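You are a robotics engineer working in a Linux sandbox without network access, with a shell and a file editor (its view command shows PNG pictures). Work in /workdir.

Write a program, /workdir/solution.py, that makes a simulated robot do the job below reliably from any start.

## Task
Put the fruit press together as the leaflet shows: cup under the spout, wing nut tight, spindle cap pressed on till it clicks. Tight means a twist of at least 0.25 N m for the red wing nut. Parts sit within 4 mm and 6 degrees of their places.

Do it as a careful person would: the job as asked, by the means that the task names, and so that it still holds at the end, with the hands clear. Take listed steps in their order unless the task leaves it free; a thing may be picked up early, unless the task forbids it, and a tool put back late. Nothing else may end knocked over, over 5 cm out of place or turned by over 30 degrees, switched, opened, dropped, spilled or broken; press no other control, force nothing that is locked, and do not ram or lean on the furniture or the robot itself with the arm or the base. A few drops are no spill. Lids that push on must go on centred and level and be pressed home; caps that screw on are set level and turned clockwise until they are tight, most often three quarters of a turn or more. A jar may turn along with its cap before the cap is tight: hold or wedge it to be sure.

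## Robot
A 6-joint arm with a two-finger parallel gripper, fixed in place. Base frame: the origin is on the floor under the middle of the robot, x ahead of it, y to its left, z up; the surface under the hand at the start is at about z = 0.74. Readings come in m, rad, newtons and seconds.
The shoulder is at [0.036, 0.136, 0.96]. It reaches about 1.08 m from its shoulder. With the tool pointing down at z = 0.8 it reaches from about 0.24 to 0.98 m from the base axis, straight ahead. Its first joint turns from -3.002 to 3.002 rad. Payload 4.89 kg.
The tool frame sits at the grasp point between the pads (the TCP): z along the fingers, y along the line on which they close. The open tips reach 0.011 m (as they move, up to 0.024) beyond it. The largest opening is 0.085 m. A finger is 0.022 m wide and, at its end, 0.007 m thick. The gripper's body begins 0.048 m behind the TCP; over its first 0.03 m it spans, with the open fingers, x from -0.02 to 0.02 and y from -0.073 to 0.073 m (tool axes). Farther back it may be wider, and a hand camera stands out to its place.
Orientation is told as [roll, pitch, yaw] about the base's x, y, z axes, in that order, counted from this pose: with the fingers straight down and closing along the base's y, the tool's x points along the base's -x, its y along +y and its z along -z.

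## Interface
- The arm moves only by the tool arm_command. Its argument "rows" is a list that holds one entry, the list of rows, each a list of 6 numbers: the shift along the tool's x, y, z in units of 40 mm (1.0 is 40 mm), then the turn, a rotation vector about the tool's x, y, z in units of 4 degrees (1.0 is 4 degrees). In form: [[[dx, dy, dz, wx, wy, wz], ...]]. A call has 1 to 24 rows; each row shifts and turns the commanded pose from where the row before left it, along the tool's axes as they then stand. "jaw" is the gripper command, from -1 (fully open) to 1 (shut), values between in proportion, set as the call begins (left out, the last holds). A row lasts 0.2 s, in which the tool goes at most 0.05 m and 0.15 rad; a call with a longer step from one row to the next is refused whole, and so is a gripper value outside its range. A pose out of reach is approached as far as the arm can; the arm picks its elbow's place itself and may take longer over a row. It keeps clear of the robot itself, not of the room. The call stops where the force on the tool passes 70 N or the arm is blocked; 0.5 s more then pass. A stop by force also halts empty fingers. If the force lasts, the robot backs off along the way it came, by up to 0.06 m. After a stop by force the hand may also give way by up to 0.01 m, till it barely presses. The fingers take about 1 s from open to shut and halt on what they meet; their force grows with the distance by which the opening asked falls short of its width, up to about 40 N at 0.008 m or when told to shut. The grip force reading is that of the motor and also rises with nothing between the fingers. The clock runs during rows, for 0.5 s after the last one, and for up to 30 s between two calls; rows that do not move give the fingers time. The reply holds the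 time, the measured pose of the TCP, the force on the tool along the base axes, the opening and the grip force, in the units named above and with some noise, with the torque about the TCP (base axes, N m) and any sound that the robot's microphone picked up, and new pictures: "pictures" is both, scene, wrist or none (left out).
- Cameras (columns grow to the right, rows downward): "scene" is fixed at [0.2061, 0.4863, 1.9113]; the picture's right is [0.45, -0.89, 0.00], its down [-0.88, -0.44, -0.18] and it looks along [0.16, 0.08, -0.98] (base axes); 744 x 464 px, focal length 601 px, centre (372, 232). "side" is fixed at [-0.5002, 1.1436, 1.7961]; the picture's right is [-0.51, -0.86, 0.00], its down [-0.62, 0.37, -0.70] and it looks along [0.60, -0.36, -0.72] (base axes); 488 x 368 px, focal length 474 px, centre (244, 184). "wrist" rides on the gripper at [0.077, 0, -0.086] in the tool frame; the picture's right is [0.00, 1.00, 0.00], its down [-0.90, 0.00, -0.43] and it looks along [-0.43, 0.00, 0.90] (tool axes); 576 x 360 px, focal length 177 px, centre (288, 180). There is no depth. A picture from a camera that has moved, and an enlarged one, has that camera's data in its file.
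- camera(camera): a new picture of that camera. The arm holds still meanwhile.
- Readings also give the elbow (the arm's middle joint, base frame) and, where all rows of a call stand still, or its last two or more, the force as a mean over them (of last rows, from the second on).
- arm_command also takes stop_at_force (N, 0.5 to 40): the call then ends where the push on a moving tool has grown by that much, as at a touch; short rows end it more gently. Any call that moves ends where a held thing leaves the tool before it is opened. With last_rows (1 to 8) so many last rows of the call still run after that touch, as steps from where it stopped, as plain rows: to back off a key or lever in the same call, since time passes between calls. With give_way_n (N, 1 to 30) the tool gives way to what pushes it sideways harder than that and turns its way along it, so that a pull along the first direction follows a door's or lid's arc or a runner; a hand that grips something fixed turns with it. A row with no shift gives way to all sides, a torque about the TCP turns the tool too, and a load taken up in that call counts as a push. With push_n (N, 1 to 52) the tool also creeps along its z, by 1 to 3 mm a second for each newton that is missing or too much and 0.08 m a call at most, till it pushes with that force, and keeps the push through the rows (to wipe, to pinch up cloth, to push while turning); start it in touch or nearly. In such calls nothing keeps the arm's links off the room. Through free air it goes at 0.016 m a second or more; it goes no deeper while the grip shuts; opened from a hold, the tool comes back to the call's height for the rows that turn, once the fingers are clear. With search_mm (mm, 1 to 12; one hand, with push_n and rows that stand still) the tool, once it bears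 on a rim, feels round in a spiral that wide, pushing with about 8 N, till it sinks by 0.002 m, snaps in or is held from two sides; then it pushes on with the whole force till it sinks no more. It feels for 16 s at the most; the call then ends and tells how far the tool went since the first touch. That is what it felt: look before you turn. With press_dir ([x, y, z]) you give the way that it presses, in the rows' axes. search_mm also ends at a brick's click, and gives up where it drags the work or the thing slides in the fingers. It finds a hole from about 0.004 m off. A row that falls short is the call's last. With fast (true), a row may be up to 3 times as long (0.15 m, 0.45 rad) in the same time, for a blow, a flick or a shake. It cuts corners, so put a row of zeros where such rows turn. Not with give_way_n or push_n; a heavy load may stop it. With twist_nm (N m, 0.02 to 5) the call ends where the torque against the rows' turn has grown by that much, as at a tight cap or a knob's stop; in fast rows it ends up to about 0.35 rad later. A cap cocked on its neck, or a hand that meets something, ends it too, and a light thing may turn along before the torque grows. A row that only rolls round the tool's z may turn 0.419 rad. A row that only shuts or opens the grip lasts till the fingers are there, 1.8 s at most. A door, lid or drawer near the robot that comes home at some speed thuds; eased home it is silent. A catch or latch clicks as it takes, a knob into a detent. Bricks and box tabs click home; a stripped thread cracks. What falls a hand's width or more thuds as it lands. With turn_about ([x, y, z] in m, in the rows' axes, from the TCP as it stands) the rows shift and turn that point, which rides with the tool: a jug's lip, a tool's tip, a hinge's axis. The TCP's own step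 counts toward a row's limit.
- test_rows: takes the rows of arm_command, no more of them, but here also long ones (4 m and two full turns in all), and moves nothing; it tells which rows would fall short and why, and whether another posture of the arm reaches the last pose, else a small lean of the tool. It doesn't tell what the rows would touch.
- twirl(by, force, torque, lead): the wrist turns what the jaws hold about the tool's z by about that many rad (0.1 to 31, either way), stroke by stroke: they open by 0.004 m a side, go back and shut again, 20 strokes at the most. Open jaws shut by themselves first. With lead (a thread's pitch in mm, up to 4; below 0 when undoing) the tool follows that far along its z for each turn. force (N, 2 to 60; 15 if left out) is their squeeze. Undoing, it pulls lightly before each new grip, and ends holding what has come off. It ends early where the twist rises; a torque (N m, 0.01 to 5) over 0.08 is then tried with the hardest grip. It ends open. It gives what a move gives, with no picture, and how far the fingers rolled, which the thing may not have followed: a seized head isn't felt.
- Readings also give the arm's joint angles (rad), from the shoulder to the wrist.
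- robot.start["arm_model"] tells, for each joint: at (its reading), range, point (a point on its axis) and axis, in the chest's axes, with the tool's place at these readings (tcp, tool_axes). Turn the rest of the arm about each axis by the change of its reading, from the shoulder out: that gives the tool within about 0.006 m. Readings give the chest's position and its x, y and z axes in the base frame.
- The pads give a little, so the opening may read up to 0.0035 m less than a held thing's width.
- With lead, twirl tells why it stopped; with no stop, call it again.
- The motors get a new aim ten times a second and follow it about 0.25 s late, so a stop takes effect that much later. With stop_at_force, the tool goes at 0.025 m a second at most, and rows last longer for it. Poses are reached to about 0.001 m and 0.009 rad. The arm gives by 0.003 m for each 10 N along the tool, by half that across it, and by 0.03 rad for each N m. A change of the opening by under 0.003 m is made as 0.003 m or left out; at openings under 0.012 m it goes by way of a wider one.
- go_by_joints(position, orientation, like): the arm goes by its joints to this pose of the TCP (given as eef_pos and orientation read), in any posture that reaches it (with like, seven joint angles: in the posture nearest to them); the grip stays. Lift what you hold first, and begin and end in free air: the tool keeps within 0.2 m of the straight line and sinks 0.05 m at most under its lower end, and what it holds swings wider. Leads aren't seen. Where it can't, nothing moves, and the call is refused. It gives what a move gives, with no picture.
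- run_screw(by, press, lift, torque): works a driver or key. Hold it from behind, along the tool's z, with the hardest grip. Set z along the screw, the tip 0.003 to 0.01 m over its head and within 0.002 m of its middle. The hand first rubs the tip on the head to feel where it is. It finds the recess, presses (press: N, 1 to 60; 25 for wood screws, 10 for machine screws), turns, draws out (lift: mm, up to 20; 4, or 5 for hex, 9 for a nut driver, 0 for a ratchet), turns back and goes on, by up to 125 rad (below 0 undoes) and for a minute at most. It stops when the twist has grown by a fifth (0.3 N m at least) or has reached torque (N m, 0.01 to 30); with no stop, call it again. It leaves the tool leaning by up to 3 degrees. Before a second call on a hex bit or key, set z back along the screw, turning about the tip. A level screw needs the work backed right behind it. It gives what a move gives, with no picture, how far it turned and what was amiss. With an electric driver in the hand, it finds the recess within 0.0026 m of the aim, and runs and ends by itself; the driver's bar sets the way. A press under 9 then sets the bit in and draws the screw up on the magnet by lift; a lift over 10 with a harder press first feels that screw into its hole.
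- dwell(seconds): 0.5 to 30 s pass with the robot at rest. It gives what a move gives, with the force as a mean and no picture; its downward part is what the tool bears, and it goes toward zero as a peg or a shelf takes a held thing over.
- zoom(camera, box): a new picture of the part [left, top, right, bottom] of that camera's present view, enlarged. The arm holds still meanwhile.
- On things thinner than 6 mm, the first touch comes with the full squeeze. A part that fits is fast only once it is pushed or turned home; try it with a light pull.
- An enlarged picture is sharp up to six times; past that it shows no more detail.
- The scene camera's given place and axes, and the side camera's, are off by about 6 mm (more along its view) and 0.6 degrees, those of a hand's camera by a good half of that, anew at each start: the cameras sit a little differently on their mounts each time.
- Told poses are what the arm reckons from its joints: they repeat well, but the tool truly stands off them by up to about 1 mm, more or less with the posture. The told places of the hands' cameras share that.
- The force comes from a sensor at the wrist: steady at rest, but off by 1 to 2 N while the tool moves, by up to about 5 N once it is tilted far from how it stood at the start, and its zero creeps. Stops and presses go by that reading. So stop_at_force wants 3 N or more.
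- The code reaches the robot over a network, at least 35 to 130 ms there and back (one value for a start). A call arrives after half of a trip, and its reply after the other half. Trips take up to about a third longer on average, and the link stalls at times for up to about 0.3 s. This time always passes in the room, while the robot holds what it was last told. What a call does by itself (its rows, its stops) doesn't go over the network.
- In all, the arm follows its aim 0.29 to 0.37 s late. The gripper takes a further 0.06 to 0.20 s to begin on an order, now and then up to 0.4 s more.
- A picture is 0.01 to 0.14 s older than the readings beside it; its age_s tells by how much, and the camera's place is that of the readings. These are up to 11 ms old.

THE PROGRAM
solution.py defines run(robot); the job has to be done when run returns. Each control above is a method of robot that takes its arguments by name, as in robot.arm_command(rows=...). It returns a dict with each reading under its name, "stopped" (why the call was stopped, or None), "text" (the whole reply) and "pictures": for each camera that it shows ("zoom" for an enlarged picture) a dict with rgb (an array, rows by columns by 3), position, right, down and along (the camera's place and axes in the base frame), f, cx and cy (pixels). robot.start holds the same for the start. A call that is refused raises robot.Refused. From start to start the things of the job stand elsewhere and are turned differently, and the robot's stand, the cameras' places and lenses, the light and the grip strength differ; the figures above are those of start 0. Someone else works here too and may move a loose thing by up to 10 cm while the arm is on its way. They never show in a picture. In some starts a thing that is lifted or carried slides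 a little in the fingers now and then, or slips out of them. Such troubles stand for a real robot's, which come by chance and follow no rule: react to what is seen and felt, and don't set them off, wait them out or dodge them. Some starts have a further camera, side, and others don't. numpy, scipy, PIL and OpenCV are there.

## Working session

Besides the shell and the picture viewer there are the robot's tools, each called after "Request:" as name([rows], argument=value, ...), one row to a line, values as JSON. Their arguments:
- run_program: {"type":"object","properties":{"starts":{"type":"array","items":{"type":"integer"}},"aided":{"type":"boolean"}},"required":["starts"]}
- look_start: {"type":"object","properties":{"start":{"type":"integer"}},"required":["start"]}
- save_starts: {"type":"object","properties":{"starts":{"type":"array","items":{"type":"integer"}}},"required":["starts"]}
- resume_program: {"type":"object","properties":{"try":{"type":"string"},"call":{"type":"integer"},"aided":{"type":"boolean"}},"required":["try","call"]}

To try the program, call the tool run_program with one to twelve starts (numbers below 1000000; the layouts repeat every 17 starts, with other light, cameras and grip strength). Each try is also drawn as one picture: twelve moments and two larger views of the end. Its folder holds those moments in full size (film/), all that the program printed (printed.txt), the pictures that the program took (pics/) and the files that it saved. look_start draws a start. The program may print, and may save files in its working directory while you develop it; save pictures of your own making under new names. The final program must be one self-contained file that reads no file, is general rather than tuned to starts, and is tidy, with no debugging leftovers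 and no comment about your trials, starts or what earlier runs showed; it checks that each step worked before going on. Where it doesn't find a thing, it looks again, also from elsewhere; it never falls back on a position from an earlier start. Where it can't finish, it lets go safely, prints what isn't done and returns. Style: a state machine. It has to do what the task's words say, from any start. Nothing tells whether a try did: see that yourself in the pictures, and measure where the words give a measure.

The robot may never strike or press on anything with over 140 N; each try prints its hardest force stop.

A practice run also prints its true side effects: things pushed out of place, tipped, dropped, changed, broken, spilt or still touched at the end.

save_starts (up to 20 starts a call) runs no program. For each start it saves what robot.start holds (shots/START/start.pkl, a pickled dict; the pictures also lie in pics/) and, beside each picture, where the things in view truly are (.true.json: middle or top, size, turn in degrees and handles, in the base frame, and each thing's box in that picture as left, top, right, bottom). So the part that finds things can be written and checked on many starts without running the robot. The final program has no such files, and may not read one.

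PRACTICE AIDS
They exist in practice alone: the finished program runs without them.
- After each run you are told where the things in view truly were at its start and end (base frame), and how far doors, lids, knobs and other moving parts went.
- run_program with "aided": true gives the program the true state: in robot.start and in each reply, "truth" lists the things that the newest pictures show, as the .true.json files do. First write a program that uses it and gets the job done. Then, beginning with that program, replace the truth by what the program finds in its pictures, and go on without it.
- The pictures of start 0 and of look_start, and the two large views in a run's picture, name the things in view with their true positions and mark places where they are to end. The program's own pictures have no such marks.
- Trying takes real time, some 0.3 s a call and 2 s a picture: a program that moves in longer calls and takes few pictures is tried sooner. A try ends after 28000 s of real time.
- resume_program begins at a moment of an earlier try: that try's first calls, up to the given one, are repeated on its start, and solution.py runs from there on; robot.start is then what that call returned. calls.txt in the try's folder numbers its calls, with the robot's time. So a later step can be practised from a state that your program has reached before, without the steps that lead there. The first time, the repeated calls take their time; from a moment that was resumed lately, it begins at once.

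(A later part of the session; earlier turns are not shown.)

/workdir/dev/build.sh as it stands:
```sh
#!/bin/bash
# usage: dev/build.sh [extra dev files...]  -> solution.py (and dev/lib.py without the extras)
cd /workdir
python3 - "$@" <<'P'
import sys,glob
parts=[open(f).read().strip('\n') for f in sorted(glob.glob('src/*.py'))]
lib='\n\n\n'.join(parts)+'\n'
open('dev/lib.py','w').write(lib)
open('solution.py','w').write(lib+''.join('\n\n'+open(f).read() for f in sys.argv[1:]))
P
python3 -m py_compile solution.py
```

```bash
cd /workdir; sed -n 1,310p src/70_job.py
```

```text
# ---------------------------------------------------------------- the job

GENTLY, FIRMLY = dict(stop_at_force=5), dict(stop_at_force=8)
YIELDING = dict(FIRMLY, give_way_n=1.5)


class Step(NamedTuple):
    """A step of the leaflet or, without a name, a move that prepares one."""
    name: str
    kind: Kind
    base: Kind                  # the part that this one is set on; None for the table
    place: np.ndarray           # its place on that one
    hover: float                # how high above that place it waits to be lined up
    short: float = 15           # how far short of it it may come to rest
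    nudge: tuple = (0.9, 0)     # by how much it is shifted and turned where it catches
    aim: np.ndarray = 0 * X     # how far beside its place it is aimed
    slant: np.ndarray = 0 * X   # the slant of its way down
    feel: dict = GENTLY         # how the hand feels its way down
    pinch: Pinch = None         # a pinch that alone fits its place, but is too slight for a long way
    halt: np.ndarray = None     # where, from its place, it is then set down first to be taken by that pinch


STEPS = [Step('cup', CUP, STAND, flat(124, 0, 16), 93, 4, (1.5, 0), aim=1.2 * X),
         Step('pan', PAN, STAND, flat(0, 0, 80), 142, 10, (0.9, 0.018), feel=YIELDING),
         Step('cage', CAGE, PAN, flat(0, 0, 4), 34, 5, (1.2, 0)),
         *[Step(f'stave {i + 1}', STAVE, CAGE, flat(0, 0, 0, i * np.pi / 5) @ flat(STAVE_CIRCLE, 0, 0, np.pi / 2), 76, 7, (2, 0))
           for i in range(10)],
         *[Step(f'board {i + 1}', BOARD, PAN, flat(0, 0, 4, i * np.pi), 96, -1.5, (0.9, 0.02), (0.9, 0, 4), -0.035 * X,
                pinch=BOARD_TOOTH, halt=flat(24, 0, 88)) for i in range(2)],
         *[Step(f'block {i + 1}', BLOCK, PAN, flat(0, y, 40), 100, 3.5, (1.2, 0.025)) for i, y in enumerate((20, -20))],
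         Step('plate', PLATE, STAND, flat(0, 0, 158), 63, 6),
         Step('wing nut', NUT, STAND, flat(0, 0, 182.5), 39, 13.5, feel=YIELDING),
         Step('cap', CAP, STAND, flat(0, 0, 202.5), 20, 4.5, feel=FIRMLY)]

ROUND_SPINDLE = PAN, BOARD, BLOCK, PLATE, NUT, CAP
INVENTORY = {STAND: 1, RACK: 1, LEAFLET: 1, PAN: 1, CAGE: 1, CUP: 1, PLATE: 1, NUT: 1, BOARD: 2, BLOCK: 2, CAP: 1,
             STAVE: 10}
OVER_ALL = TABLE + SPINDLE_TOP + 18
EASY_REACH = 815.0
LEG = 38.0
IN_HOOP = 52.0
STROKE_END = 2.7
TIGHT = 0.45


class GiveUp(Exception):
    """The job can't be finished."""


def reach_of(point):
    return np.linalg.norm((point - SHOULDER)[:2])


def threaded(part):
    """Whether the part is the nut, and on the spindle."""
    return part.kind is NUT and part.carrier is not None


def play_of(part):
    return THREADED if threaded(part) else SEATED if part.carrier else ON_TABLE


def nudges(step):
    """Small shifts and turns of a part that catches, the smallest first."""
    shift, turn = step.nudge
    ways = [(shift, 0, 0), (0, shift, 0), (0, -shift, 0), (-shift, 0, 0)] + ([(0, 0, turn), (0, 0, -turn)] if turn else [])
    return [flat(size * x, size * y, 0, size * yaw) for size in (1, 2) for x, y, yaw in ways]


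def next_leg(step, part):
    """The step or, if it has a halt that the part hasn't come to yet, the move to there."""
    return step if step.halt is None or part.carrier else Step('', step.kind, step.base, step.place @ step.halt, 20, 6)


class Job:
    """A state machine: each state is a method that returns the next state, or None at the end."""

    def __init__(self, robot):
        self.robot, self.arm, self.world = robot, Arm(robot), World()
        self.cameras = Cameras(robot, self.arm)
        self.mishaps = Interrupted, robot.Refused, ValueError, IndexError
        self.fitted, self.tries, self.calibrated = {}, Counter(), False
        self.step = self.part = self.hold = self.goal = self.load = self.lost_at = None
        scene = camera_pose(robot.start['pictures']['scene'])
        aim = scene[:3, 3] + scene[:3, 2] * (TABLE - scene[2, 3]) / scene[2, 2]
        self.bearing = np.arctan2(aim[1], aim[0])

    def run(self):
        state = self.survey
        while state:
            try:
                state = state()
            except self.mishaps:
                state = self.recover
            except GiveUp as reason:
                print(f'Giving up: {reason}.')
                state = self.abandon

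    def count(self, what, most):
        self.tries[what] += 1
        if self.tries[what] > most:
            raise GiveUp(f'{what} too often')

    def seat(self, step=None):
        step = step or self.step
        return self.world.first(step.base).place @ step.place if step.base else step.place

    def goals(self, step):
        """The places, all alike, at which a step aims its part."""
        turns = step.kind.turns or 12
        return [self.seat(step) @ pose(step.aim, 2 * np.pi * i / turns * Z) for i in range(turns)]

    def home(self):
        """The place at which the part is to end."""
        return self.seat() @ pose(turn=yaw_of(self.goal) * Z)

    def at_home(self):
        """Whether the part is seen at its place. A block alone is free to lie off it, along its groove."""
        offset = inverse(self.home()) @ self.part.place
        if threaded(self.part):
            return np.linalg.norm(offset[:3, 3]) < 4 and tilt_of(offset) < 0.07
        if self.part.kind is BLOCK and abs(offset[0, 3]) > 2.5:
            return False
        return np.linalg.norm(offset[:3, 3]) < 5.5 and np.linalg.norm(turn_of(offset)) < 0.09

    def target(self, above, aside=np.eye(4)):
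        """The tool pose that puts the held part so high above its goal."""
        return shifted(self.seat() @ self.goal @ aside @ pose(above * self.step.slant) @ inverse(self.load.place), above * Z)

    def height(self):
        """How high the held part is above its goal."""
        return self.arm.measured[2, 3] - self.target(0)[2, 3]

    def over(self, place, height=0.0):
        """The pose from which the hand looks at the part at that place: clear above it, and at least so high."""
        tool = place @ self.hold.tool
        lowest = hand_at(tool, self.hold.pinch.width).corners[:, 2].min()
        lift = max(self.part.at(place).corners[:, 2].max() + 25, height) - lowest
        return drawn_in(tool @ pose(lift / tool[2, 2] * Z))

    def look(self, things, margin, camera='wrist'):
        view = self.cameras.look(camera, about(things, margin))
        view.screens += [self.load.at(self.arm.tool @ self.load.place)] if self.load else []
        return view

    def lower(self, floor, aside):
        """Lowers the part till it bears on something, in legs, between which a picture sets the hand's drift right."""
        while True:
            level = self.height() - LEG
            last = level < floor + 24
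            if not self.arm.move(self.target(floor if last else level, aside), speed=9, **self.step.feel) or last:
                print('   short %.1f' % self.height(), fmt(aside))
                return self.height()
            self.cameras.look('wrist')

    def work_down(self, floor, enough):
        """Lowers the part and, where it catches before it is low enough, nudges it one way after the other.

        Tells the heights at which it has stopped since it last got on."""
        arm, aside, untried = self.arm, np.eye(4), nudges(self.step)
        self.count('lowered the part', 16)
        heights = [self.lower(floor, aside)]
        for _ in range(24):
            if heights[-1] <= enough or not untried:
                break
            trial = aside @ untried.pop(0)
            arm.follow([shifted(arm.tool, 5 * Z), self.target(heights[-1] + 5, trial)], speed=15)
            heights.append(self.lower(floor, trial))
            if heights[-1] < min(heights[:-1]) - 4:
                aside, untried, heights = trial, nudges(self.step), heights[-1:]
        return heights

    def let_go(self, place):
        """Opens the fingers as far as there is room, notes the part at that place and rises clear of it."""
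        arm, world, part, pinch = self.arm, self.world, self.part, self.hold.pinch
        openings = np.linspace(pinch.opening, pinch.width + LET_GO, 4)
        arm.open_to(next((opening for opening in openings if room(arm.tool, opening, world.things) > 3), openings[-1]))
        part.place, part.carrier, self.load = place, self.step.base and world.first(self.step.base), None
        world.things.append(part)
        arm.rise(max(self.over(place)[2, 3] - arm.tool[2, 3], 0), speed=50)

    def park(self, side):
        """Takes the arm out of the fixed cameras' way."""
        spot = SHOULDER + 500 * heading(self.bearing + 0.9 * side)
        self.arm.travel(vantage(spot, TABLE + 330, 0, self.world.things), self.world.things, self.load)

    def sights(self):
        """One set of views of the table after the other, each view with its area, and the kinds to seek in them."""
        cameras, things = self.cameras, self.world.things
        centres = [760 * heading(self.bearing + side) + TABLE * Z for side in (-0.42, 0, 0.42)]
        parts = [kind for kind in INVENTORY if kind is not LEAFLET]
        for side, camera in itertools.product((-1, 1), ('scene', 'side')):
            if camera in cameras.whole:
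                self.park(side)
                whole = cameras.look(camera)
                yield [(whole, (centres[1], 650))], [STAND, RACK]
                yield [(whole, (1070 * heading(self.bearing), 330))], [LEAFLET]
                yield [(cameras.look(camera, [centre + 370 * heading(a) for a in range(6)]), (centre, 340))
                       for centre in centres], parts
        for roll, centre in itertools.product((0, 2.5), centres):
            self.arm.travel(vantage(centre, TABLE + 400, roll, things), things)
            yield [(cameras.look('wrist'), (centre, 340))], parts

    def seek(self, thing):
        """Looks from other places for a thing that wasn't where it was thought to be. Tells if it is found."""
        world = self.world
        for roll in -1.5, 1.5:
            self.arm.travel(vantage(thing.middle, TABLE + 400, roll, world.things), world.things, self.load)
            if world.find(thing, self.look([thing], 200), 1.5 * MOVED):
                return True
        self.park(-1)
        return world.find(thing, self.look([thing], 200, 'scene'), 1.5 * MOVED)

    def plan(self, step, part, others):
        """The hold and the goal with which the part gets from where it is to the step's place, if there are any."""
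        pinches = [step.pinch] if step.pinch else part.kind.pinches
        if threaded(part):
            turn = flat(0, 0, 0, yaw_of(inverse(self.seat(step)) @ part.place))
            return best_hold(part, pinches, [self.seat(step) @ turn], 25, others, [0])
        return best_hold(part, pinches, self.goals(step), step.hover, others)

    def adopt(self, step, part):
        """Takes up a step with that part, if some hold suits both ends of the part's way."""
        plan = self.plan(step, part, self.world.without(part))
        if plan:
            self.step, self.part, (self.hold, goal) = step, part, plan
            self.goal = inverse(self.seat()) @ goal
        return bool(plan)

    def adopt_detour(self, part, step=None, avoid=()):
        """Takes up setting a part down at the nearest handy place, one from which it can be fitted if a step is named."""
        others = self.world.without(part)
        avoid = [*avoid, Thing(BUILT_UP, self.world.first(STAND).place)]
        spots = [SHOULDER + r * heading(self.bearing + a) for r in range(520, 840, 40) for a in np.arange(-0.9, 0.9, 0.06)]
        spots.sort(key=lambda spot: np.linalg.norm((spot - part.middle)[:2]))
        yaws = yaw_of(part.place) + np.array([0, 1, -1, 2, -2, 3, -3, 4]) * np.pi / 4
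        for place in itertools.islice(self.world.clearings(part, spots, yaws[:8 if part.kind.turns else 1], 35, avoid), 40):
            there = part.at(place)
            if (takeable(there, others + avoid, [0]) and (not step or self.plan(next_leg(step, there), there, others))
                    and self.adopt(Step('', part.kind, None, place, 20), part)):
                return True
        return False

    def adopt_nearer_stand(self):
        """Takes up drawing the stand within easy reach, or first setting aside what lies in its way."""
        world, stand = self.world, self.world.first(STAND)
        inward = np.arctan2(*(SHOULDER - stand.place[:3, 3])[1::-1])
        distance = max(44, reach_of(stand.place[:3, 3]) - EASY_REACH + 12)
        moves = [distance * heading(inward + a) for a in (0, 0.3, -0.3, 0.6, -0.6)]
        for place in world.clearings(stand, [stand.middle + move for move in moves], [yaw_of(stand.place)], 10):
            if self.adopt(Step('', STAND, None, place, 25), stand):
                return True
        for there in (stand.at(shifted(stand.place, move)) for move in moves):
            blockers = [thing for thing in world.without(stand) if thing.apart(there, 11) <= 10]
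            if all(t.kind.pinches for t in blockers) and any(self.adopt_detour(t, avoid=[there]) for t in blockers):
                return True
        return False

    def adopt_forethought(self):
        """Takes up moving a part that the hand could no longer take with the press built up beside it."""
        world, stand = self.world, self.world.first(STAND)
        lasting = [thing for thing in world.things if not thing.kind.pinches] + [stand, Thing(BUILT_UP, stand.place)]
        late = [part for kind in ROUND_SPINDLE[1:] + (CAGE,) for part in world.all_of(kind)]
        return any(self.adopt_detour(part) for part in late if not takeable(part, lasting))

    def adopt_clearance(self, part):
        """Takes up setting aside a loose part that keeps the hand from another one."""
        world = self.world
        loose = [thing for thing in world.without(part) if thing.kind.pinches and thing.kind is not STAND and not thing.carrier]
        near = sorted((thing for thing in loose if thing.apart(part, 90) < 90), key=lambda thing: thing.apart(part, 90))
        return not takeable(part, world.without(part)) and any(
            takeable(part, world.without(part, thing)) and self.adopt_detour(thing, avoid=[part.at(part.place)]) for thing in near)

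    # The states.

    def survey(self):
        """Finds the things that aren't known."""
        def missing():
            return [kind for kind, count in INVENTORY.items() if len(world.all_of(kind)) < count]

        world = self.world
        self.count('searched the table', 3)
        for sights, kinds in self.sights():
            for kind in kinds:
                if kind in missing() and (kind is not STAVE or world.all_of(RACK)):
                    world.spot(kind, kind.rests if self.calibrated else kind.rests[:1], sights, INVENTORY[kind])
            if not missing():
                break
        if not world.all_of(STAND):
            raise GiveUp('the stand is nowhere to be seen')
        return self.choose if self.calibrated else self.calibrate

    def calibrate(self):
        """Looks at the stand from four sides to learn how the wrist camera truly sits on the hand."""
        world, cameras, stand = self.world, self.cameras, self.world.first(STAND)
        surveyed, views = stand.place, []
        self.arm.open_to(FULL_OPENING)
        for roll, height in itertools.cycle(((-2.3, 360), (-0.8, 270), (0.8, 360), (2.3, 270))):
            self.count('looked at the stand', 14)
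            self.arm.travel(vantage(stand.middle, TABLE + height, roll, world.things), world.things)
            before, view = stand.place, self.look([stand], 50)
            world.locate(stand, view, 15, MOVED)
            views = views + [view] if gap(before, stand.place)[0] < 20 else [view]
            if len(views) == 4:
                break
        fit([stand], views, world.things, ON_TABLE, (8, 6, 4))
        for _ in range(3):
            move = fit([stand], views, world.things, ON_TABLE, (6, 5, 4, 3, 2, 1.5, 1, 0.8), CAMERA_PLAY)
            cameras.corrections['wrist'] = cameras.corrections['wrist'] @ move
        if min(likeness(view, stand, world.things) for view in views) < LIKELY:
```

```bash
cd /workdir; sed -n 311,602p src/70_job.py
```

```text
            cameras.corrections['wrist'] = np.eye(4)
            return self.calibrate
        offset = (stand.place - surveyed)[:3, 3]
        if np.linalg.norm(offset) < 25:
            cameras.corrections['scene'] = pose(offset @ camera_pose(cameras.whole['scene'])[:3, :3])
            for thing in world.without(stand):
                thing.place = shifted(thing.place, offset)
        self.calibrated = True
        return self.choose

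    def choose(self):
        """Takes up the leaflet's next step, or first what it takes to make that step possible."""
        world, stand = self.world, self.world.first(STAND)
        pending = [step for step in STEPS if step.name not in self.fitted]
        if not pending:
            return self.finish
        if not self.fitted and self.tries['went for the part'] < 8:
            far = reach_of(stand.place[:3, 3]) > EASY_REACH
            if far and self.adopt_nearer_stand() or self.adopt_forethought():
                return self.approach

        step = max((step for step in pending if step.kind is pending[0].kind), key=lambda s: reach_of(self.seat(s)[:3, 3]))
        free = [thing for thing in world.all_of(step.kind) if thing not in self.fitted.values()]
        free.sort(key=lambda thing: (thing is not self.part, reach_of(thing.middle)))
        if not free:
            return self.survey
        if (any(self.adopt(next_leg(step, part), part) for part in free) or any(self.adopt_detour(part, step) for part in free)
                or any(self.adopt_clearance(part) for part in free) or not self.fitted and self.adopt_nearer_stand()):
            return self.approach
        raise GiveUp(f'the {step.kind.name} lies where the hand can\'t take it')

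    def approach(self):
        """From above all things, makes sure of the part and of what stands round it."""
        world, part = self.world, self.part
        self.count('went for the part', 14)
        self.arm.open_to(self.hold.pinch.opening)
        self.arm.travel(self.over(part.place, OVER_ALL), world.things)
        expected, base = part.place, part.bottom
        if base.kind is STAND and part.carrier:
            return self.aim
        view = self.look([base], 110)
        if not world.confirm(base, view):
            if not self.seek(base):
                world.refute(base)
            return self.choose if world.all_of(STAND) else self.survey
        world.watch(view, base)
        distance, angle = gap(expected, part.place)
        cramped = awkwardness(part.place @ self.hold.tool, self.hold.pinch.opening, 25, world.without(part)) == np.inf
        return self.choose if distance > 25 or angle > 0.15 or cramped else self.aim

    def aim(self):
        """From close by, measures the part's place."""
        part, expected = self.part, self.part.place
        self.arm.move(self.over(expected))
        if not self.world.locate(part, self.look([part], 25), 4, play=play_of(part)):
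            return self.retrieve if part.carrier else self.approach
        return self.grasp if gap(expected, part.place)[1] < 0.15 else self.choose

    def grasp(self):
        arm, part, pinch = self.arm, self.part, self.hold.pinch
        self.count('gripped the part', 40)
        tool, over = part.place @ self.hold.tool, self.over(part.place)
        way = [between(tool, over, left / gap(over, tool)[0]) for left in (22, 6, 4.5, 3, 1.5, 0)]
        arm.move(way[0], speed=80)
        arm.follow(way[1:], stop_at_force=4)
        if gap(arm.tool, tool)[0] > 3.5 or not arm.pinch(pinch.width, part.kind.squeeze):
            arm.open_to(pinch.opening)
            arm.move(over, speed=80)
            return self.approach
        self.world.take(part)
        self.load = part.at(inverse(arm.tool) @ part.place)
        if threaded(part):
            return self.screw
        over_seat = part.carrier and np.linalg.norm((arm.tool - self.target(0))[:2, 3]) < 40
        if part.kind is STAND or over_seat and part.kind is BLOCK and self.height() < 3:
            return self.drag
        if over_seat:
            arm.rise(max(self.step.hover - self.height(), 10), speed=40)
            return self.align
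        arm.rise(25, speed=40)
        return self.carry

    def drag(self):
        """Takes some of a part's weight and slides it along: the stand, which is too heavy to carry, or a block in its groove."""
        ease = 6 if self.part.kind is STAND else 1
        self.arm.follow([shifted(tool, ease * Z) for tool in (self.arm.tool, self.target(0))], speed=25, stop_at_force=35)
        return self.release

    def carry(self):
        """Takes the part to above its goal, and makes sure of what stands there before it goes lower."""
        arm, world, step = self.arm, self.world, self.step
        self.count('carried the part', 10)
        stand, expected = world.first(STAND), self.seat()
        above = self.target(max(step.hover, OVER_ALL - expected[2, 3] - 10))
        if step.base and step.kind in ROUND_SPINDLE:
            above = lifted_clear(sighting_pose(above, carry(stand.place, SPINDLE_TOP * Z)), arm.opening, world.things, self.load)
        arm.travel(above, world.things, self.load)
        if not step.base:
            clearing = self.part.at(expected)
            world.watch(self.look([clearing], 130), clearing)
        elif not (step.kind in ROUND_SPINDLE and world.centre(self.look([stand], 0))):
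            if not (world.confirm(stand, self.look([stand], 110)) or self.seek(stand)):
                raise GiveUp('the stand is nowhere to be seen')
            if gap(expected, self.seat())[0] > 1:
                return self.carry
        if gap(arm.tool, self.target(step.hover))[0] > 4:
            arm.travel(self.target(step.hover), world.things, self.load)
        return self.align

    def align(self):
        """Sees the part in the hand and its seat in one picture, and lines the two up."""
        arm, world, step = self.arm, self.world, self.step
        self.count('lined the part up', 20)
        view = self.look([self.load.at(arm.tool @ self.load.place), self.part.at(self.seat())], 40)
        view.screens.pop()
        mark, held = in_hand(view, self.part.at(arm.tool @ inverse(self.hold.tool)), arm.tool, arm.opening)
        if mark > LIKELY:
            self.load.place = inverse(arm.tool) @ held.place
        view.screens.append(held)
        if step.base and step.kind not in ROUND_SPINDLE:
            world.locate(world.first(step.base), view, 0, play=SEATED)
        distance, angle = gap(arm.tool, self.target(step.hover))
        arm.move(self.target(step.hover), speed=50, spin=0.3)
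        if step.base and (distance > 4 or angle > 0.05):
            return self.align
        return self.shove if step.kind is BOARD and step.name else self.insert

    def shove(self):
        """The cage may stand off centre. So a board stops within the upper hoop and shoves it till it has room all round."""
        if self.work_down(IN_HOOP, IN_HOOP + 4)[-1] > IN_HOOP + 4:
            return self.withdraw
        self.cameras.look('wrist')
        for angle in 1.26, -1.26, 0:
            self.arm.move(self.target(IN_HOOP, pose(1.5 * heading(angle) - IN_HOOP * self.step.slant)), speed=5, **GENTLY)
        self.arm.move(self.target(IN_HOOP), speed=9)
        return self.insert

    def insert(self):
        """Lowers the part to its seat. If it stops at one height try after try, it has slid in the fingers and is there."""
        step = self.step
        self.arm.sounds = ''
        heights = self.work_down(-12, step.short)
        bottomed = np.ptp(heights) < 2 and heights[-1] < step.short + 6 and self.tries['withdrew the part'] > 1
        if heights[-1] > step.short and not bottomed:
            return self.withdraw
        return self.regrip if step.kind is NUT and step.name else self.release

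    def withdraw(self):
        """Takes a part that won't go in back up the way it came."""
        self.count('withdrew the part', 8)
        self.arm.follow([shifted(self.arm.tool, 5 * Z), self.target(self.height() + 5)], speed=15)
        self.arm.move(self.target(self.step.hover + 20), speed=40)
        return self.carry

    def screw(self):
        """Turns the nut clockwise as far as the wrist goes, following it down. If it jams on its way, undoes it."""
        arm, roll = self.arm, posture(self.arm.tool).roll
        self.count('turned the nut', 30)
        free = arm.twist(STROKE_END - roll, 0.8, push_n=5, twist_nm=0.15)
        print('   short %.1f' % self.height(), posture(arm.tool).roll)
        if not free and self.height() > 3:
            arm.twist(max(-2, -STROKE_END - posture(arm.tool).roll), 0.8)
        elif not free and posture(arm.tool).roll < STROKE_END - 1:
            return self.tighten
        return self.regrip

    def regrip(self):
        """Lets go of the nut on the spindle and turns the wrist back above its wings."""
        self.let_go(self.arm.tool @ self.load.place)
        if not self.adopt(self.step, self.part):
            return self.choose
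        self.arm.travel(self.over(self.part.place), self.world.things)
        return self.aim

    def tighten(self):
        """Turns on slowly till the twist is firm. The pads may slip round the hub till they bear on the wings."""
        for _ in range(2):
            if not self.arm.twist(0.58, 0.125, twist_nm=max(TIGHT - self.arm.torque[2], 0.05)):
                self.let_go(self.arm.tool @ self.load.place)
                return self.check
        return self.regrip

    def press(self):
        """With the shut fingertips, presses on the cap harder and harder till it clicks."""
        arm, cap = self.arm, self.part
        self.count('pressed the cap', 3)
        top = frame(cap.place[:3, 3] + (np.ptp(cap.corners[:, 2]) + fingertip(0)) * Z, unit(arm.tool[:3, 1] * (1, 1, 0)), -Z)
        arm.move(shifted(top, 25 * Z), speed=80)
        if not self.world.locate(cap, self.look([cap], 25), 3, play=SEATED):
            return self.retrieve
        arm.open_to(0)
        arm.move(shifted(top, -5 * Z), speed=12, stop_at_force=3.5)
        arm.push_till_click((15, 25, 35, 45, 52))
        arm.rise(20, speed=40)
        arm.open_to(self.hold.pinch.opening)
        return self.check if arm.clicked else self.press

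    def release(self):
        self.let_go(self.home())
        return self.press if self.step.kind is CAP and self.step.name and not self.arm.clicked else self.check

    def check(self):
        """Sees if the part sits at its place."""
        world, step, part = self.world, self.step, self.part
        if not step.name:
            return self.choose if world.locate(part, self.look([part], 60), 8, 40) else self.retrieve
        mark, seen = let_down(self.look([part], 25), part, world.without(part), play_of(part), 14 * (part.kind is not STAVE))
        part.place = seen.place
        print('   check %.2f' % mark, fmt(inverse(self.home()) @ part.place))
        if mark > LIKELY / 2 and self.at_home():
            return self.tick_off
        return self.grasp if part.kind is BLOCK and mark > LIKELY else self.retrieve

    def tick_off(self):
        """Notes the step as done. Where a part's seat leaves it little play, that tells its place better than a picture."""
        if self.part.kind not in (CAGE, NUT):
            self.part.place = self.home()
        self.fitted[self.step.name] = self.part
        self.tries.clear()
        return self.choose

    def retrieve(self):
        """Finds a part that has gone astray: at its last place, at or above its seat, or on the table near where it fell."""
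        arm, world, part, step, home = self.arm, self.world, self.part, self.step, self.home()
        self.count('lost the part', 8)
        fell = part.at(part.place if self.lost_at is None else self.lost_at)
        others, self.lost_at = world.without(part), None
        world.things[:] = others + [part]
        over_seat = bool(step.name) and np.linalg.norm((fell.place - home)[:2, 3]) < 40
        for roll in 0, 2, -2:
            arm.travel(vantage(fell.middle, max(OVER_ALL, fell.middle[2] + 140), roll, world.things), world.things)
            view = self.look([part, fell], 130)
            last = let_down(view, part, others, play_of(part), 3)
            caught = let_down(view, part.at(home), others, play_of(part), step.hover) if over_seat else last
            lying = [seen for rest in part.kind.rests for seen in detect(view, part.at(rest), others, (fell.middle, 170))]
            mark, seen = likeliest([last, caught] + [s for s in lying if all(s.thing.apart(t, 1) > -3 for t in others)])
            if mark > 1.3 * LIKELY:
                part.place = seen.place
                if seen is not last.thing:
                    part.carrier = world.first(step.base) if seen is caught.thing else None
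                if not (over_seat and part.carrier) or part.kind is NUT or np.linalg.norm((part.place - home)[:2, 3]) > 15:
                    return self.choose
                if self.at_home() and part.kind is not BLOCK:
                    return self.press if part.kind is CAP and not arm.clicked else self.tick_off
                pinch = carry(inverse(home) @ part.place, self.hold.pinch.tip) - self.hold.pinch.tip
                part.place = shifted(home, pinch[2] * Z)
                arm.open_to(self.hold.pinch.opening)
                arm.travel(self.over(part.place), others)
                return self.check if part.kind is BLOCK and pinch[2] < 3 else self.grasp
        world.take(part)
        return self.survey

    def recover(self):
        """After a knock or the loss of a part, gets clear and takes stock."""
        arm = self.arm
        self.count('was interrupted', 8)
        if self.load and self.part.kind is STAND:
            return self.release
        if self.load and not arm.holding:
            if np.linalg.norm((arm.tool - self.target(0))[:2, 3]) < 8:
                return self.release
            self.lost_at, self.load = arm.tool @ self.load.place, None
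        if self.load and threaded(self.part):
            return self.regrip
        arm.rise(max(TABLE + 300 - arm.tool[2, 3], 0), speed=80)
        if self.lost_at is not None:
            return self.retrieve
        return self.carry if self.load else self.choose if self.calibrated else self.survey

    def abandon(self):
        """Sets down what is in the hand where it came from, unless it stands firm already, and lets go."""
        arm = self.arm
        if self.load and arm.holding:
            with contextlib.suppress(*self.mishaps):
                if not (threaded(self.part) or self.part.kind is STAND):
                    origin = self.part.place @ inverse(self.load.place)
                    arm.rise(max(TABLE + 300 - arm.tool[2, 3], 0), speed=60)
                    arm.travel(shifted(origin, 30 * Z), self.world.things, self.load)
                    arm.move(shifted(origin, -10 * Z), speed=9, stop_at_force=5)
                self.let_go(arm.tool @ self.load.place)
        return self.finish

    def finish(self):
        """Takes the hand clear of the press and tells what isn't done."""
        with contextlib.suppress(*self.mishaps):
            self.park(-1)
        undone = [step.name for step in STEPS if step.name not in self.fitted]
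        print(f'Not fitted: {", ".join(undone)}.' if undone else 'The press is put together.')


def run(robot):
    Job(robot).run()
```

```bash
cd /workdir; cat dev/sim.py dev/hooks.py dev/sm.py; cat dev/st.py
```

```text
# offline plan simulator: python3 sim.py [seeds]
from truth import *
import time
RUNS={0:'016_start0',1:'016_start1',2:'000_layout2',3:'016_start3',4:'013_start4',5:'000_layout5',6:'018_start40',7:'018_start41',8:'016_start8',9:'018_start43',10:'018_start44',11:'018_start45',12:'018_start46',13:'018_start47',14:'016_start14',15:'016_start15',16:'016_start16'}
def first_job(n):
    S=pickle.load(open(rundir(RUNS[n])+'/states.pkl','rb'))
    cs=[c for c in sorted(S) if S[c]['state']=='choose'] or [c for c in sorted(S) if S[c]['state']=='calibrate']
    j=job_at(RUNS[n],cs[0]); j.fitted={}; j.part=j.step=None; return j
def displace(j,part,rng):
    table=cv2.convexHull(np.float32(j.world.footprints)); R=j.world.riders(part)
    for _ in range(200):
        T=turned(shifted(part.place,rng.uniform(50,100)*heading(rng.uniform(0,6.3))),rng.uniform(-.5,.5)*Z,part.middle); t=part.at(T)
        if all(t.apart(o,16)>12 for o in j.world.without(part,*R)) and cv2.pointPolygonTest(table,t.middle[:2],True)>-10: j.world.put(part,T); return True
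def simulate(n,seed=None):
    j=first_job(n); w=j.world; out=[]; rng=np.random.default_rng(seed); worst=0
    victim=None if seed is None else rng.choice([t for t in w.things if t.carrier is None and t.kind is not LEAFLET])
    if os.environ.get('STAND'): victim=w.first(STAND)
    for it in range(60):
        t0=time.process_time()
        try: s=j.choose()
        except GiveUp as e: out.append('GIVEUP '+str(e)); break
        worst=max(worst,time.process_time()-t0)
        if s==j.finish: out.append('ok'); break
        if s==j.survey: out.append('SURVEY'); break
        j.tries['went for the part']+=1
        if victim is not None and (j.part.bottom is victim or victim.kind is STAND):
            displace(j,victim,rng); out.append('*%s@%.0f*'%(victim.kind.name,reach_of(victim.middle))); victim=None; continue
        st,p=j.step,j.part; lean=np.degrees(j.hold.pitch)
        fr=room(p.place@j.hold.tool,j.hold.pinch.opening,w.without(p)); gr=room(j.seat()@j.goal@j.hold.tool,j.hold.pinch.width+LET_GO,w.without(p))
        if seed is None or not st.name and not st.base or abs(lean)>1:
            if st.kind is not STAVE or abs(lean)>1 or j.hold.pinch.width>10: out.append('%s%s%s(%.0f/%.0f%s)'%('' if st.name else '~' if not st.base else '^',st.kind.name[:5],' L%.0f'%lean if abs(lean)>1 else '',fr,gr,' w70' if j.hold.pinch.width==70 else ''))
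        w.put(p,j.home()); p.carrier=st.base and w.first(st.base)
        if st.name: j.tick_off()
    print(n,seed,' '.join(out),'cpu%.0f'%worst,flush=True)
if __name__=='__main__':
    for n in (eval(sys.argv[1]) if len(sys.argv)>1 else range(17)):
        for seed in (eval(sys.argv[2]) if len(sys.argv)>2 else [None]): simulate(n,seed if seed is None else 100*n+seed)
# ---- dev hooks
import pickle, time, os, sys, traceback, base64
np.set_printoptions(precision=2, suppress=True, linewidth=200)
DEV = dict(calls=0, n=0, job=None, views=[])
KNOWN = ('time_s', 'eef_pos', 'orientation', 'force', 'mean force', 'wrist_torque', 'grip_width', 'finger_force', 'joint angles', 'elbow', "joints allow a turn about the tool's z of", 'chest position', 'chest axes', 'truth', '')
_log = []
_print = print
def print(*a, **k):
    line = ' '.join(str(x) for x in a); _log.append(line)
    if line.startswith(('Giving', 'Not fitted', 'The press', '!')): _print(line)
def fmt(T): return '[%.1f %.1f %.1f | %.1f %.1f %.1f]' % (*T[:3, 3], *np.degrees(turn_of(T)))
def _wrap_robot(robot):
    class R:
        start = robot.start; Refused = robot.Refused
        def __getattr__(s, n):
            f = getattr(robot, n)
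            def g(**k):
                r = f(**k); DEV['calls'] += 1
                if 'truth' in r and r['truth']: DEV['truth'] = r['truth']
                if n in ('zoom', 'camera'): DEV['piccall'] = DEV['calls']
                else:
                    extra = {a: b for a, b in k.items() if a != 'rows'}
                    snd = [l for l in r['text'].split('\n') if l.split(':')[0] not in KNOWN]
                    snd = [l.replace('the force on the tool changed by as much as was asked', 'touch').replace("; the commanded pose now lies on the row's line, as far along as the tool got", '') for l in snd]
                    if r['stopped'] or snd or (extra and 'fast' not in extra) or DEV.get('verbose'):
                        print('   #%d t%.1f' % (DEV['calls'], r['time_s']), *('%s=%.2f' % x for x in extra.items() if x[0] != 'fast'), 'z%.1f' % (r['eef_pos'][2] * 1e3 - 740), 'F', r['force'], 'M', r['wrist_torque'], 'w%.1f/%.0fN' % (r['grip_width'] * 1e3, r['finger_force']), *snd, 'STOP' if r['stopped'] else '')
                return r
            return g
    return R()
_look = Cameras.look
def look(self, name, points=None):
    v = _look(self, name, points); v.truth = DEV.get('truth'); v.call = DEV['calls']; v.n = DEV['n']; DEV['n'] += 1; v.tool, v.opening = self.arm.tool, self.arm.opening; DEV['views'].append(v); return v
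Cameras.look = look
def _overlay(v, things, name):
    DEV['shots'][v.call] = dict(name=name, n=v.n, place=v.place, grey=v.grey, tool=v.tool, opening=v.opening, things=[(t.kind.name, t.place) for t in things], held=[(t.kind.name, t.place) for t in v.screens if t.kind], truth=v.truth)
_likeness = likeness
def likeness(view, thing, others):
    m = _likeness(view, thing, others); DEV.setdefault('marks', []).append((thing.kind.name if thing.kind else '?', m)); return m
_centre = World.centre
def centre(self, view):
    st = self.first(STAND); p0 = st.place; ok = _centre(self, view); end = Thing(SPINDLE_END, st.place)
    print('   centre %.2f' % Outline(view, end, self.riders(st)).support(), fmt(inverse(p0) @ st.place)); return ok
World.centre = centre
def dump(job, state):
    T = job.world.things + ([job.part] if job.part is not None and job.part not in job.world.things else [])
    ix = lambda t: None if t is None else T.index(t)
    return dict(state=state, things=[(t.kind.name, t.place, ix(t.carrier), t in job.world.things) for t in T], fitted={k: ix(v) for k, v in job.fitted.items()},
                part=ix(job.part), step=job.step and job.step.name, hold=job.hold and (job.hold.tool, tuple(job.hold.pinch), job.hold.pitch), goal=job.goal,
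                load=job.load and job.load.place, pinched=job.arm.pinched_to, stepdef=job.step and (job.step.name, job.step.kind.name, job.step.base and job.step.base.name, job.step.place, job.step.hover, job.step.short), corr=job.cameras.corrections, greys=job.cameras.greys, tool=job.arm.tool, bearing=job.bearing,
                whole={k: {a: (b if a != 'rgb' else b.shape) for a, b in p.items()} for k, p in job.cameras.whole.items()},
                extra={k: v for k, v in vars(job).items() if k in ('calibrated', 'tries', 'turned', 'strokes')}, footprints=job.world.footprints)
def restore(job, d):
    K = {k.name: k for k in globals().values() if isinstance(k, Kind)}
    T = [Thing(K[n].shape, p, K[n]) for n, p, c, _ in d['things']]
    for t, (_, _, c, _) in zip(T, d['things']): t.carrier = None if c is None else T[c]
    job.world.things = [t for t, x in zip(T, d['things']) if x[3]]; job.fitted = {k: T[v] for k, v in d['fitted'].items()}
    job.part = None if d['part'] is None else T[d['part']]; job.step = next((s for s in STEPS if s.name == d['step']), d.get('stepdef') and Step(d['stepdef'][0], K[d['stepdef'][1]], K.get(d['stepdef'][2]), *d['stepdef'][3:])); job.arm.pinched_to = d.get('pinched')
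    job.hold = d['hold'] and Hold(d['hold'][0], Pinch(*d['hold'][1]), d['hold'][2]); job.goal = d['goal']
    job.load = None if d['load'] is None else job.part.at(d['load'])
    job.cameras.corrections, job.cameras.greys, job.arm.tool, job.bearing = d['corr'], d['greys'], d['tool'], d['bearing']
    job.cameras.whole = {k: {**p, 'rgb': np.zeros(p['rgb'], np.uint8)} for k, p in d['whole'].items()}
    vars(job).update(d['extra']); job.world.footprints = d['footprints']
def truth_things(things):
    out = []
    for t in things:
        c = np.array(t['centre']) * 1e3; y = np.radians(t['yaw']); n = t['name']; z = t['foot_top_z'][0] * 1e3
        if n == 'press stand': y -= np.pi / 2; out.append((STAND, flat(*(c - 42 * heading(y))[:2], z, y), t))
        elif 'cup' in n: out.append((CUP, flat(*c[:2], z, y), t))
        elif 'pan' in n: y -= np.pi / 2; out.append((PAN, flat(*(c - 18.5 * heading(y))[:2], z, y), t))
        elif 'cage' in n: out.append((CAGE, flat(*c[:2], z, y + np.pi / 10), t))
        elif n == 'stave': out.append((STAVE, flat(*c[:2], z, y), t))
        elif 'board' in n: y += np.pi / 2; out.append((BOARD, flat(*(c - 28 * heading(y))[:2], z, y), t))
        elif 'block' in n: out.append((BLOCK, flat(*c[:2], z, y + np.pi / 2), t))
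    return out
def _versus(job):
    s = ''; T = truth_things(DEV['truth']); L = job.world.all_of(STAND)[:1] + (job.world.all_of(CAGE)[:1] if 'cage' in job.fitted else []) + (job.world.all_of(PAN)[:1] if 'pan' in job.fitted and job.step.kind is BOARD else [])
    if job.part is not None: L.append(job.part.at(job.arm.tool @ job.load.place) if job.load else job.part)
    for t in L:
        c = [(np.linalg.norm(P[:3, 3] - t.place[:3, 3]), P, d) for k, P, d in T if k is t.kind]
        if c and min(c, key=lambda x: x[0])[0] < 30:
            _, P, d = min(c, key=lambda x: x[0])
            s += ' T%s(%.1f %.1f %.1f %.0f t%s)' % (t.kind.name, *(t.place - P)[:3, 3], np.degrees(wrap(yaw_of(t.place) - yaw_of(P), 2 * np.pi / (t.kind.turns or 1000))), d['tilt'])
    return s
def _name(job): return '' if not job.step else job.step.name or ('^' if job.step.base else '~') + job.step.kind.name
def _traced(job, name):
    f = getattr(Job, name)
    def g():
        DEV['states'][DEV['calls']] = DEV['states'].get(DEV['calls']) or dump(job, name)
        DEV['views'].clear(); DEV['marks'] = []; t0 = time.process_time(); c0 = DEV['calls']
        before = {t: t.place for t in job.world.things}; load = job.load and job.load.place
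        try: return f(job)
        except (ValueError, IndexError): print('!' + traceback.format_exc()[-500:]); raise
        finally:
            best = {}
            for k, m in DEV['marks']: best.setdefault(k, []).append(round(m, 2))
            s = '%s %s #%d-%d cpu%.1f' % (_name(job), name.upper(), c0, DEV['calls'], time.process_time() - t0)
            s += ''.join(' %s:%s' % (k, ','.join('%.2f' % x for x in sorted(v)[::-1][:4])) for k, v in best.items())
            for t in job.world.things:
                if t in before and (t.carrier is None or t is job.part or t.kind is CAGE) and name != 'calibrate':
                    if gap(before[t], t.place)[0] > .02 and not (t.carrier and np.allclose(inverse(before[t.carrier]) @ before[t], inverse(t.carrier.place) @ t.place, atol=1e-3)):
                        s += ' d%s%s' % (t.kind.name, fmt(inverse(before[t]) @ t.place))
            if name == 'choose' and job.hold: s += ' pitch %.0f tip %s roll %.1f/%.1f' % (np.degrees(job.hold.pitch), job.hold.pinch.tip, posture(job.part.place @ job.hold.tool).roll, posture(job.arm.tool).roll)
            if job.load and load is not None and not np.allclose(load, job.load.place): s += ' slide' + fmt(job.load.place @ inverse(load))
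            if name == 'calibrate': s += ' cam' + fmt(job.cameras.corrections['wrist']) + ' stand' + fmt(job.world.all_of(STAND)[0].place)
            if name == 'survey': s += '\n' + '; '.join('%s %.0f %.0f %.0f' % (t.kind.name, *t.place[:2, 3], np.degrees(yaw_of(t.place))) for t in job.world.things if t.kind is not STAVE)
            if DEV.get('truth') and DEV['views']: s += _versus(job)
            if name != 'tick_off': print(s, flush=True)
            for v in DEV['views']: _overlay(v, job.world.things, '%s %s' % (_name(job), name))
            if DEV.get('stop') and DEV['stop'](job, name): raise SystemExit
    return g
def run(robot):
    DEV['states'] = {}; DEV['shots'] = {}
    r = _wrap_robot(robot)
    if DEV.get('resume'):
        d = pickle.loads(base64.b64decode(DEV['resume'])); DEV['calls'] = d['calls']
        r.start = {**robot.start, 'pictures': {k: {**p, 'rgb': np.zeros(p['rgb'], np.uint8)} for k, p in d['whole'].items()}}
        if 'eef_pos' not in r.start: r.start = {**r.dwell(seconds=0.5), 'pictures': r.start['pictures']}
    job = Job(r)
    for name in STATES: setattr(job, name, _traced(job, name))
    try:
        if DEV.get('resume'):
            restore(job, d); job.survey = getattr(job, DEV.get('state') or d['state'])
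        job.run()
    except SystemExit: pass
    except Exception: print('!' + traceback.format_exc()[-700:])
    finally: open('log.txt', 'w').write('\n'.join(_log) + '\n'); import resource; _print('fitted', len(job.fitted), 'rss', resource.getrusage(resource.RUSAGE_SELF).ru_maxrss // 1024); pickle.dump(DEV['states'], open('states.pkl', 'wb')); pickle.dump(DEV['shots'], open('views.pkl', 'wb'))
STATES = [n for n in 'abandon survey calibrate choose approach aim grasp carry align shove withdraw insert release check tick_off finish drag screw regrip tighten press retrieve recover'.split() if hasattr(Job, n)]
def final_errors(truth):
    T = truth_things(truth); S = [P for k, P, d in T if k is STAND]
    if not S: return 'no stand'
    out = []; st = []
    for k, P, d in T:
        L = inverse(S[0]) @ P
        if k is STAVE:
            e = min(((np.linalg.norm((L - G)[:3, 3]), abs(np.degrees(wrap(yaw_of(L) - yaw_of(G), np.pi)))) for G in (flat(0, 0, 84, i * np.pi / 5) @ flat(62, 0, 0, np.pi / 2) for i in range(10))))
            st.append((*e, d['tilt']))
        elif k is not STAND:
            G = {CUP: flat(124, 0, 16), PAN: flat(0, 0, 80), CAGE: flat(0, 0, 84), BOARD: flat(0, 0, 84), BLOCK: flat(0, 20 * np.sign(L[1, 3]), 120)}[k]
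            per = {CUP: 1e-3, PAN: 2 * np.pi, CAGE: np.pi / 5}.get(k, np.pi)
            out.append('%s %.1f/%.0f/%s' % (k.name, np.linalg.norm((L - G)[:3, 3]), np.degrees(wrap(yaw_of(L), per)), d['tilt']))
    return ' '.join(out) + ' staves(%d) %s' % (len(st), st and '%.1f/%.0f/%.0f' % tuple(np.max(st, 0)))
_finish = Job.finish
def finish(self):
    r = _finish(self)
    if DEV.get('truth'):
        self.cameras.look('scene'); print('!' + final_errors(DEV['truth']))
    return r
Job.finish = finish
# compact summary of a run: per step, the shorts / check marks / unusual states
import sys,re,glob
for r in sorted(sum((glob.glob('/workdir/runs/'+a) for a in sys.argv[1:]),[])):
    try: L=open(r+'/log.txt').read().split('\n')
    except Exception: print(r,'no log'); continue
    out=[]; cur=None; pend=''; seq=''
    ab=dict(CHOOSE='',APPROACH='a',AIM='i',GRASP='g',CARRY='c',ALIGN='l',INSERT='',RELEASE='',CHECK='',SCREW='s',REGRIP='',TIGHTEN='T',PRESS='P',DRAG='D',SHOVE='S',WITHDRAW='W')
    for l in L:
        m=re.match(r'(.*?) ?([A-Z]{3,}) #(\d+)-',l)
        if m:
            if m[1]!=cur:
                if cur: out.append('%s@%s %s'%(cur.replace('stave ','s'),c0,seq.replace('aigcl','')))
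                cur,seq,c0=m[1],'',m[3]
            seq+=ab.get(m[2],'<%s@%s>'%(m[2].lower(),m[3]))+(pend if m[2]!='SCREW' else ''); pend=''
        elif l.startswith('   short'): pend+='%.0f,'%float(l.split()[1])
        elif l.startswith('   check'): v=[float(x) for x in re.findall(r'-?[\d.]+',l)]; pend+='(%.2f'%v[0]+(' %.0f %.0f %.0f %.0f %.0f %.0f'%tuple(v[1:]) if max(map(abs,v[1:]))>2.5 else '')+')'
        elif l.startswith("   centre"): pass
        elif l.startswith(("Giving",'!','Trace')): pend+=' '+l[:60]
    out.append('%s@%s %s'%(cur,c0,seq+pend))
    print(r.split('/')[-1]+':',re.sub(r'(ig?s){3,}',lambda m:'s*%d'%m[0].count('s'),'; '.join(out))[:1500],'\n')
from truth import *
for s in sys.argv[1:]:
    r='016_start'+s; V=pickle.load(open(rundir(r)+'/views.pkl','rb'))
    cal=[c for c in V if V[c]['name'].endswith('calibrate')][-4:]
    ref=[T for n,T in V[cal[-1]]['things'] if n=='stand'][0]
    out=[]
    for c in cal+[c for c in V if V[c]['name'] in('cup carry','cup align','cup check','pan carry','pan align')][:5]:
        v,T,H=shot(r,c); st=[t for t in T if t.kind is STAND][0]; v.screens+=H
        t=st.at(ref); fit([t],[v],[x for x in T if x is not st],ON_TABLE,(3,2,1.5,1,.7,.5)); D=inverse(ref)@t.place
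        out.append('%s(%.1f %.1f %.1f)'%(V[c]['name'].replace('calibrate','').replace(' ','')[:4],*D[:2,3],np.degrees(yaw_of(D))))
    print(s,' '.join(out))
```

```bash
cd /workdir; dev/build.sh dev/hooks.py; cd dev; (time STAND=1 timeout 560 python3 sim.py 'range(0,9)' '[1,2,3]') > /tmp/simA.txt 2>&1 & (cd /workdir/dev; time STAND=1 timeout 560 python3 sim.py 'range(9,17)' '[1,2,3]') > /tmp/simB.txt 2>&1; wait; cat /tmp/simA.txt /tmp/simB.txt | cut -c1-220
```

```text
0 1 *stand@722* pan L45(2/11) ok cpu1
0 2 *stand@775* ok cpu0
0 3 *stand@739* pan L30(2/11) ok cpu0
1 101 *stand@726* ok cpu0
1 102 *stand@812* ok cpu0
1 103 *stand@834* cup L15(25/5) ok cpu0
2 201 *stand@698* ok cpu0
2 202 *stand@713* wing  L-15(2/8) ok cpu0
2 203 *stand@752* GIVEUP the wing nut lies where the hand can't take it cpu5
3 301 *stand@803* ~stand(25/25) stave L-15(25/4) cap L-15(4/2) ok cpu0
3 302 *stand@848* ~stand(25/25) stave L-15(25/4) cap L-15(4/2) ok cpu0
3 303 *stand@854* ~stand(25/25) stave L-15(25/4) cap L-15(4/2) ok cpu0
4 401 *stand@515* ok cpu0
4 402 *stand@522* ok cpu0
4 403 *stand@554* ok cpu0
5 501 *stand@899* ~stand(25/25) cup L15(25/5) stave L-15(20/4) stave L-15(20/4) stave L-15(20/4) stave L-30(25/4) ~block L30(11/9) cap L30(4/2) ok cpu0
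5 502 *stand@766* stave L-15(20/4) stave L-15(20/4) stave L-15(20/4) stave L-30(25/4) ~block L30(11/9) cap L30(4/2) ok cpu0
5 503 *stand@748* stave L-15(20/4) stave L-15(20/4) stave L-15(20/4) stave L-30(25/4) ~block L30(11/9) cap L30(4/2) ok cpu0
6 601 *stand@670* ok cpu0
6 602 *stand@689* ok cpu0
6 603 *stand@731* ok cpu0
7 701 *stand@785* pan L-15(2/14) ^board L-45(18/17) ok cpu0
7 702 *stand@749* ^board L15(22/18 w70) ok cpu0
7 703 *stand@754* pan L-15(2/14) ^board L15(22/18 w70) ok cpu0
8 801 *stand@857* ~wing (7/4) ~stand L-15(25/25) ok cpu0
8 802 *stand@867* ~stand L-15(25/25) ok cpu0
8 803 *stand@879* ~wing (7/4) ~stand L-15(25/25) ok cpu0

real	1m26.376s
user	1m23.422s
sys	0m0.103s
9 901 *stand@779* ok cpu1
9 902 *stand@760* ok cpu0
9 903 *stand@731* ok cpu0
10 1001 *stand@830* ~cap L-30(3/2) cup L15(25/5) ok cpu0
10 1002 *stand@830* ~cap L-45(2/2) ~stand(25/25) ok cpu10
10 1003 *stand@840* ~cap L-30(4/2) ~stand(25/25) ok cpu10
11 1101 *stand@630* ok cpu0
11 1102 *stand@655* ok cpu0
11 1103 *stand@695* cap L15(4/2) ok cpu0
12 1201 *stand@680* ^board L15(22/18 w70) ok cpu0
12 1202 *stand@659* ^board L15(22/18 w70) ok cpu0
12 1203 *stand@700* ^board L15(22/18 w70) ok cpu0
13 1301 *stand@782* ^board L-30(22/17 w70) ok cpu0
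13 1302 *stand@718* ^board L-30(22/17 w70) ok cpu0
13 1303 *stand@700* ^board L-30(22/17 w70) wing  L15(2/7) ok cpu0
14 1401 *stand@861* ~wing (7/4) ~stand L15(25/25) ^board L-45(15/17) ok cpu0
14 1402 *stand@842* ~wing (7/4) ~stand(25/25) ~board L-45(15/17) ok cpu0
14 1403 *stand@865* ~wing (7/4) ~stand L-15(25/25) ~board L-45(15/17) ok cpu0
15 1501 *stand@800* ~stand(25/25) ~wing (7/4) ok cpu0
15 1502 *stand@755* ~wing (7/4) ok cpu1
15 1503 *stand@716* ~wing (7/4) ok cpu1
16 1601 *stand@816* stave L-15(25/4) ok cpu0
16 1602 *stand@801* stave L-15(25/4) ok cpu0
16 1603 *stand@830* cup L15(25/5) stave L-15(25/4) ok cpu0

real	1m23.105s
user	1m20.736s
sys	0m0.147s
```

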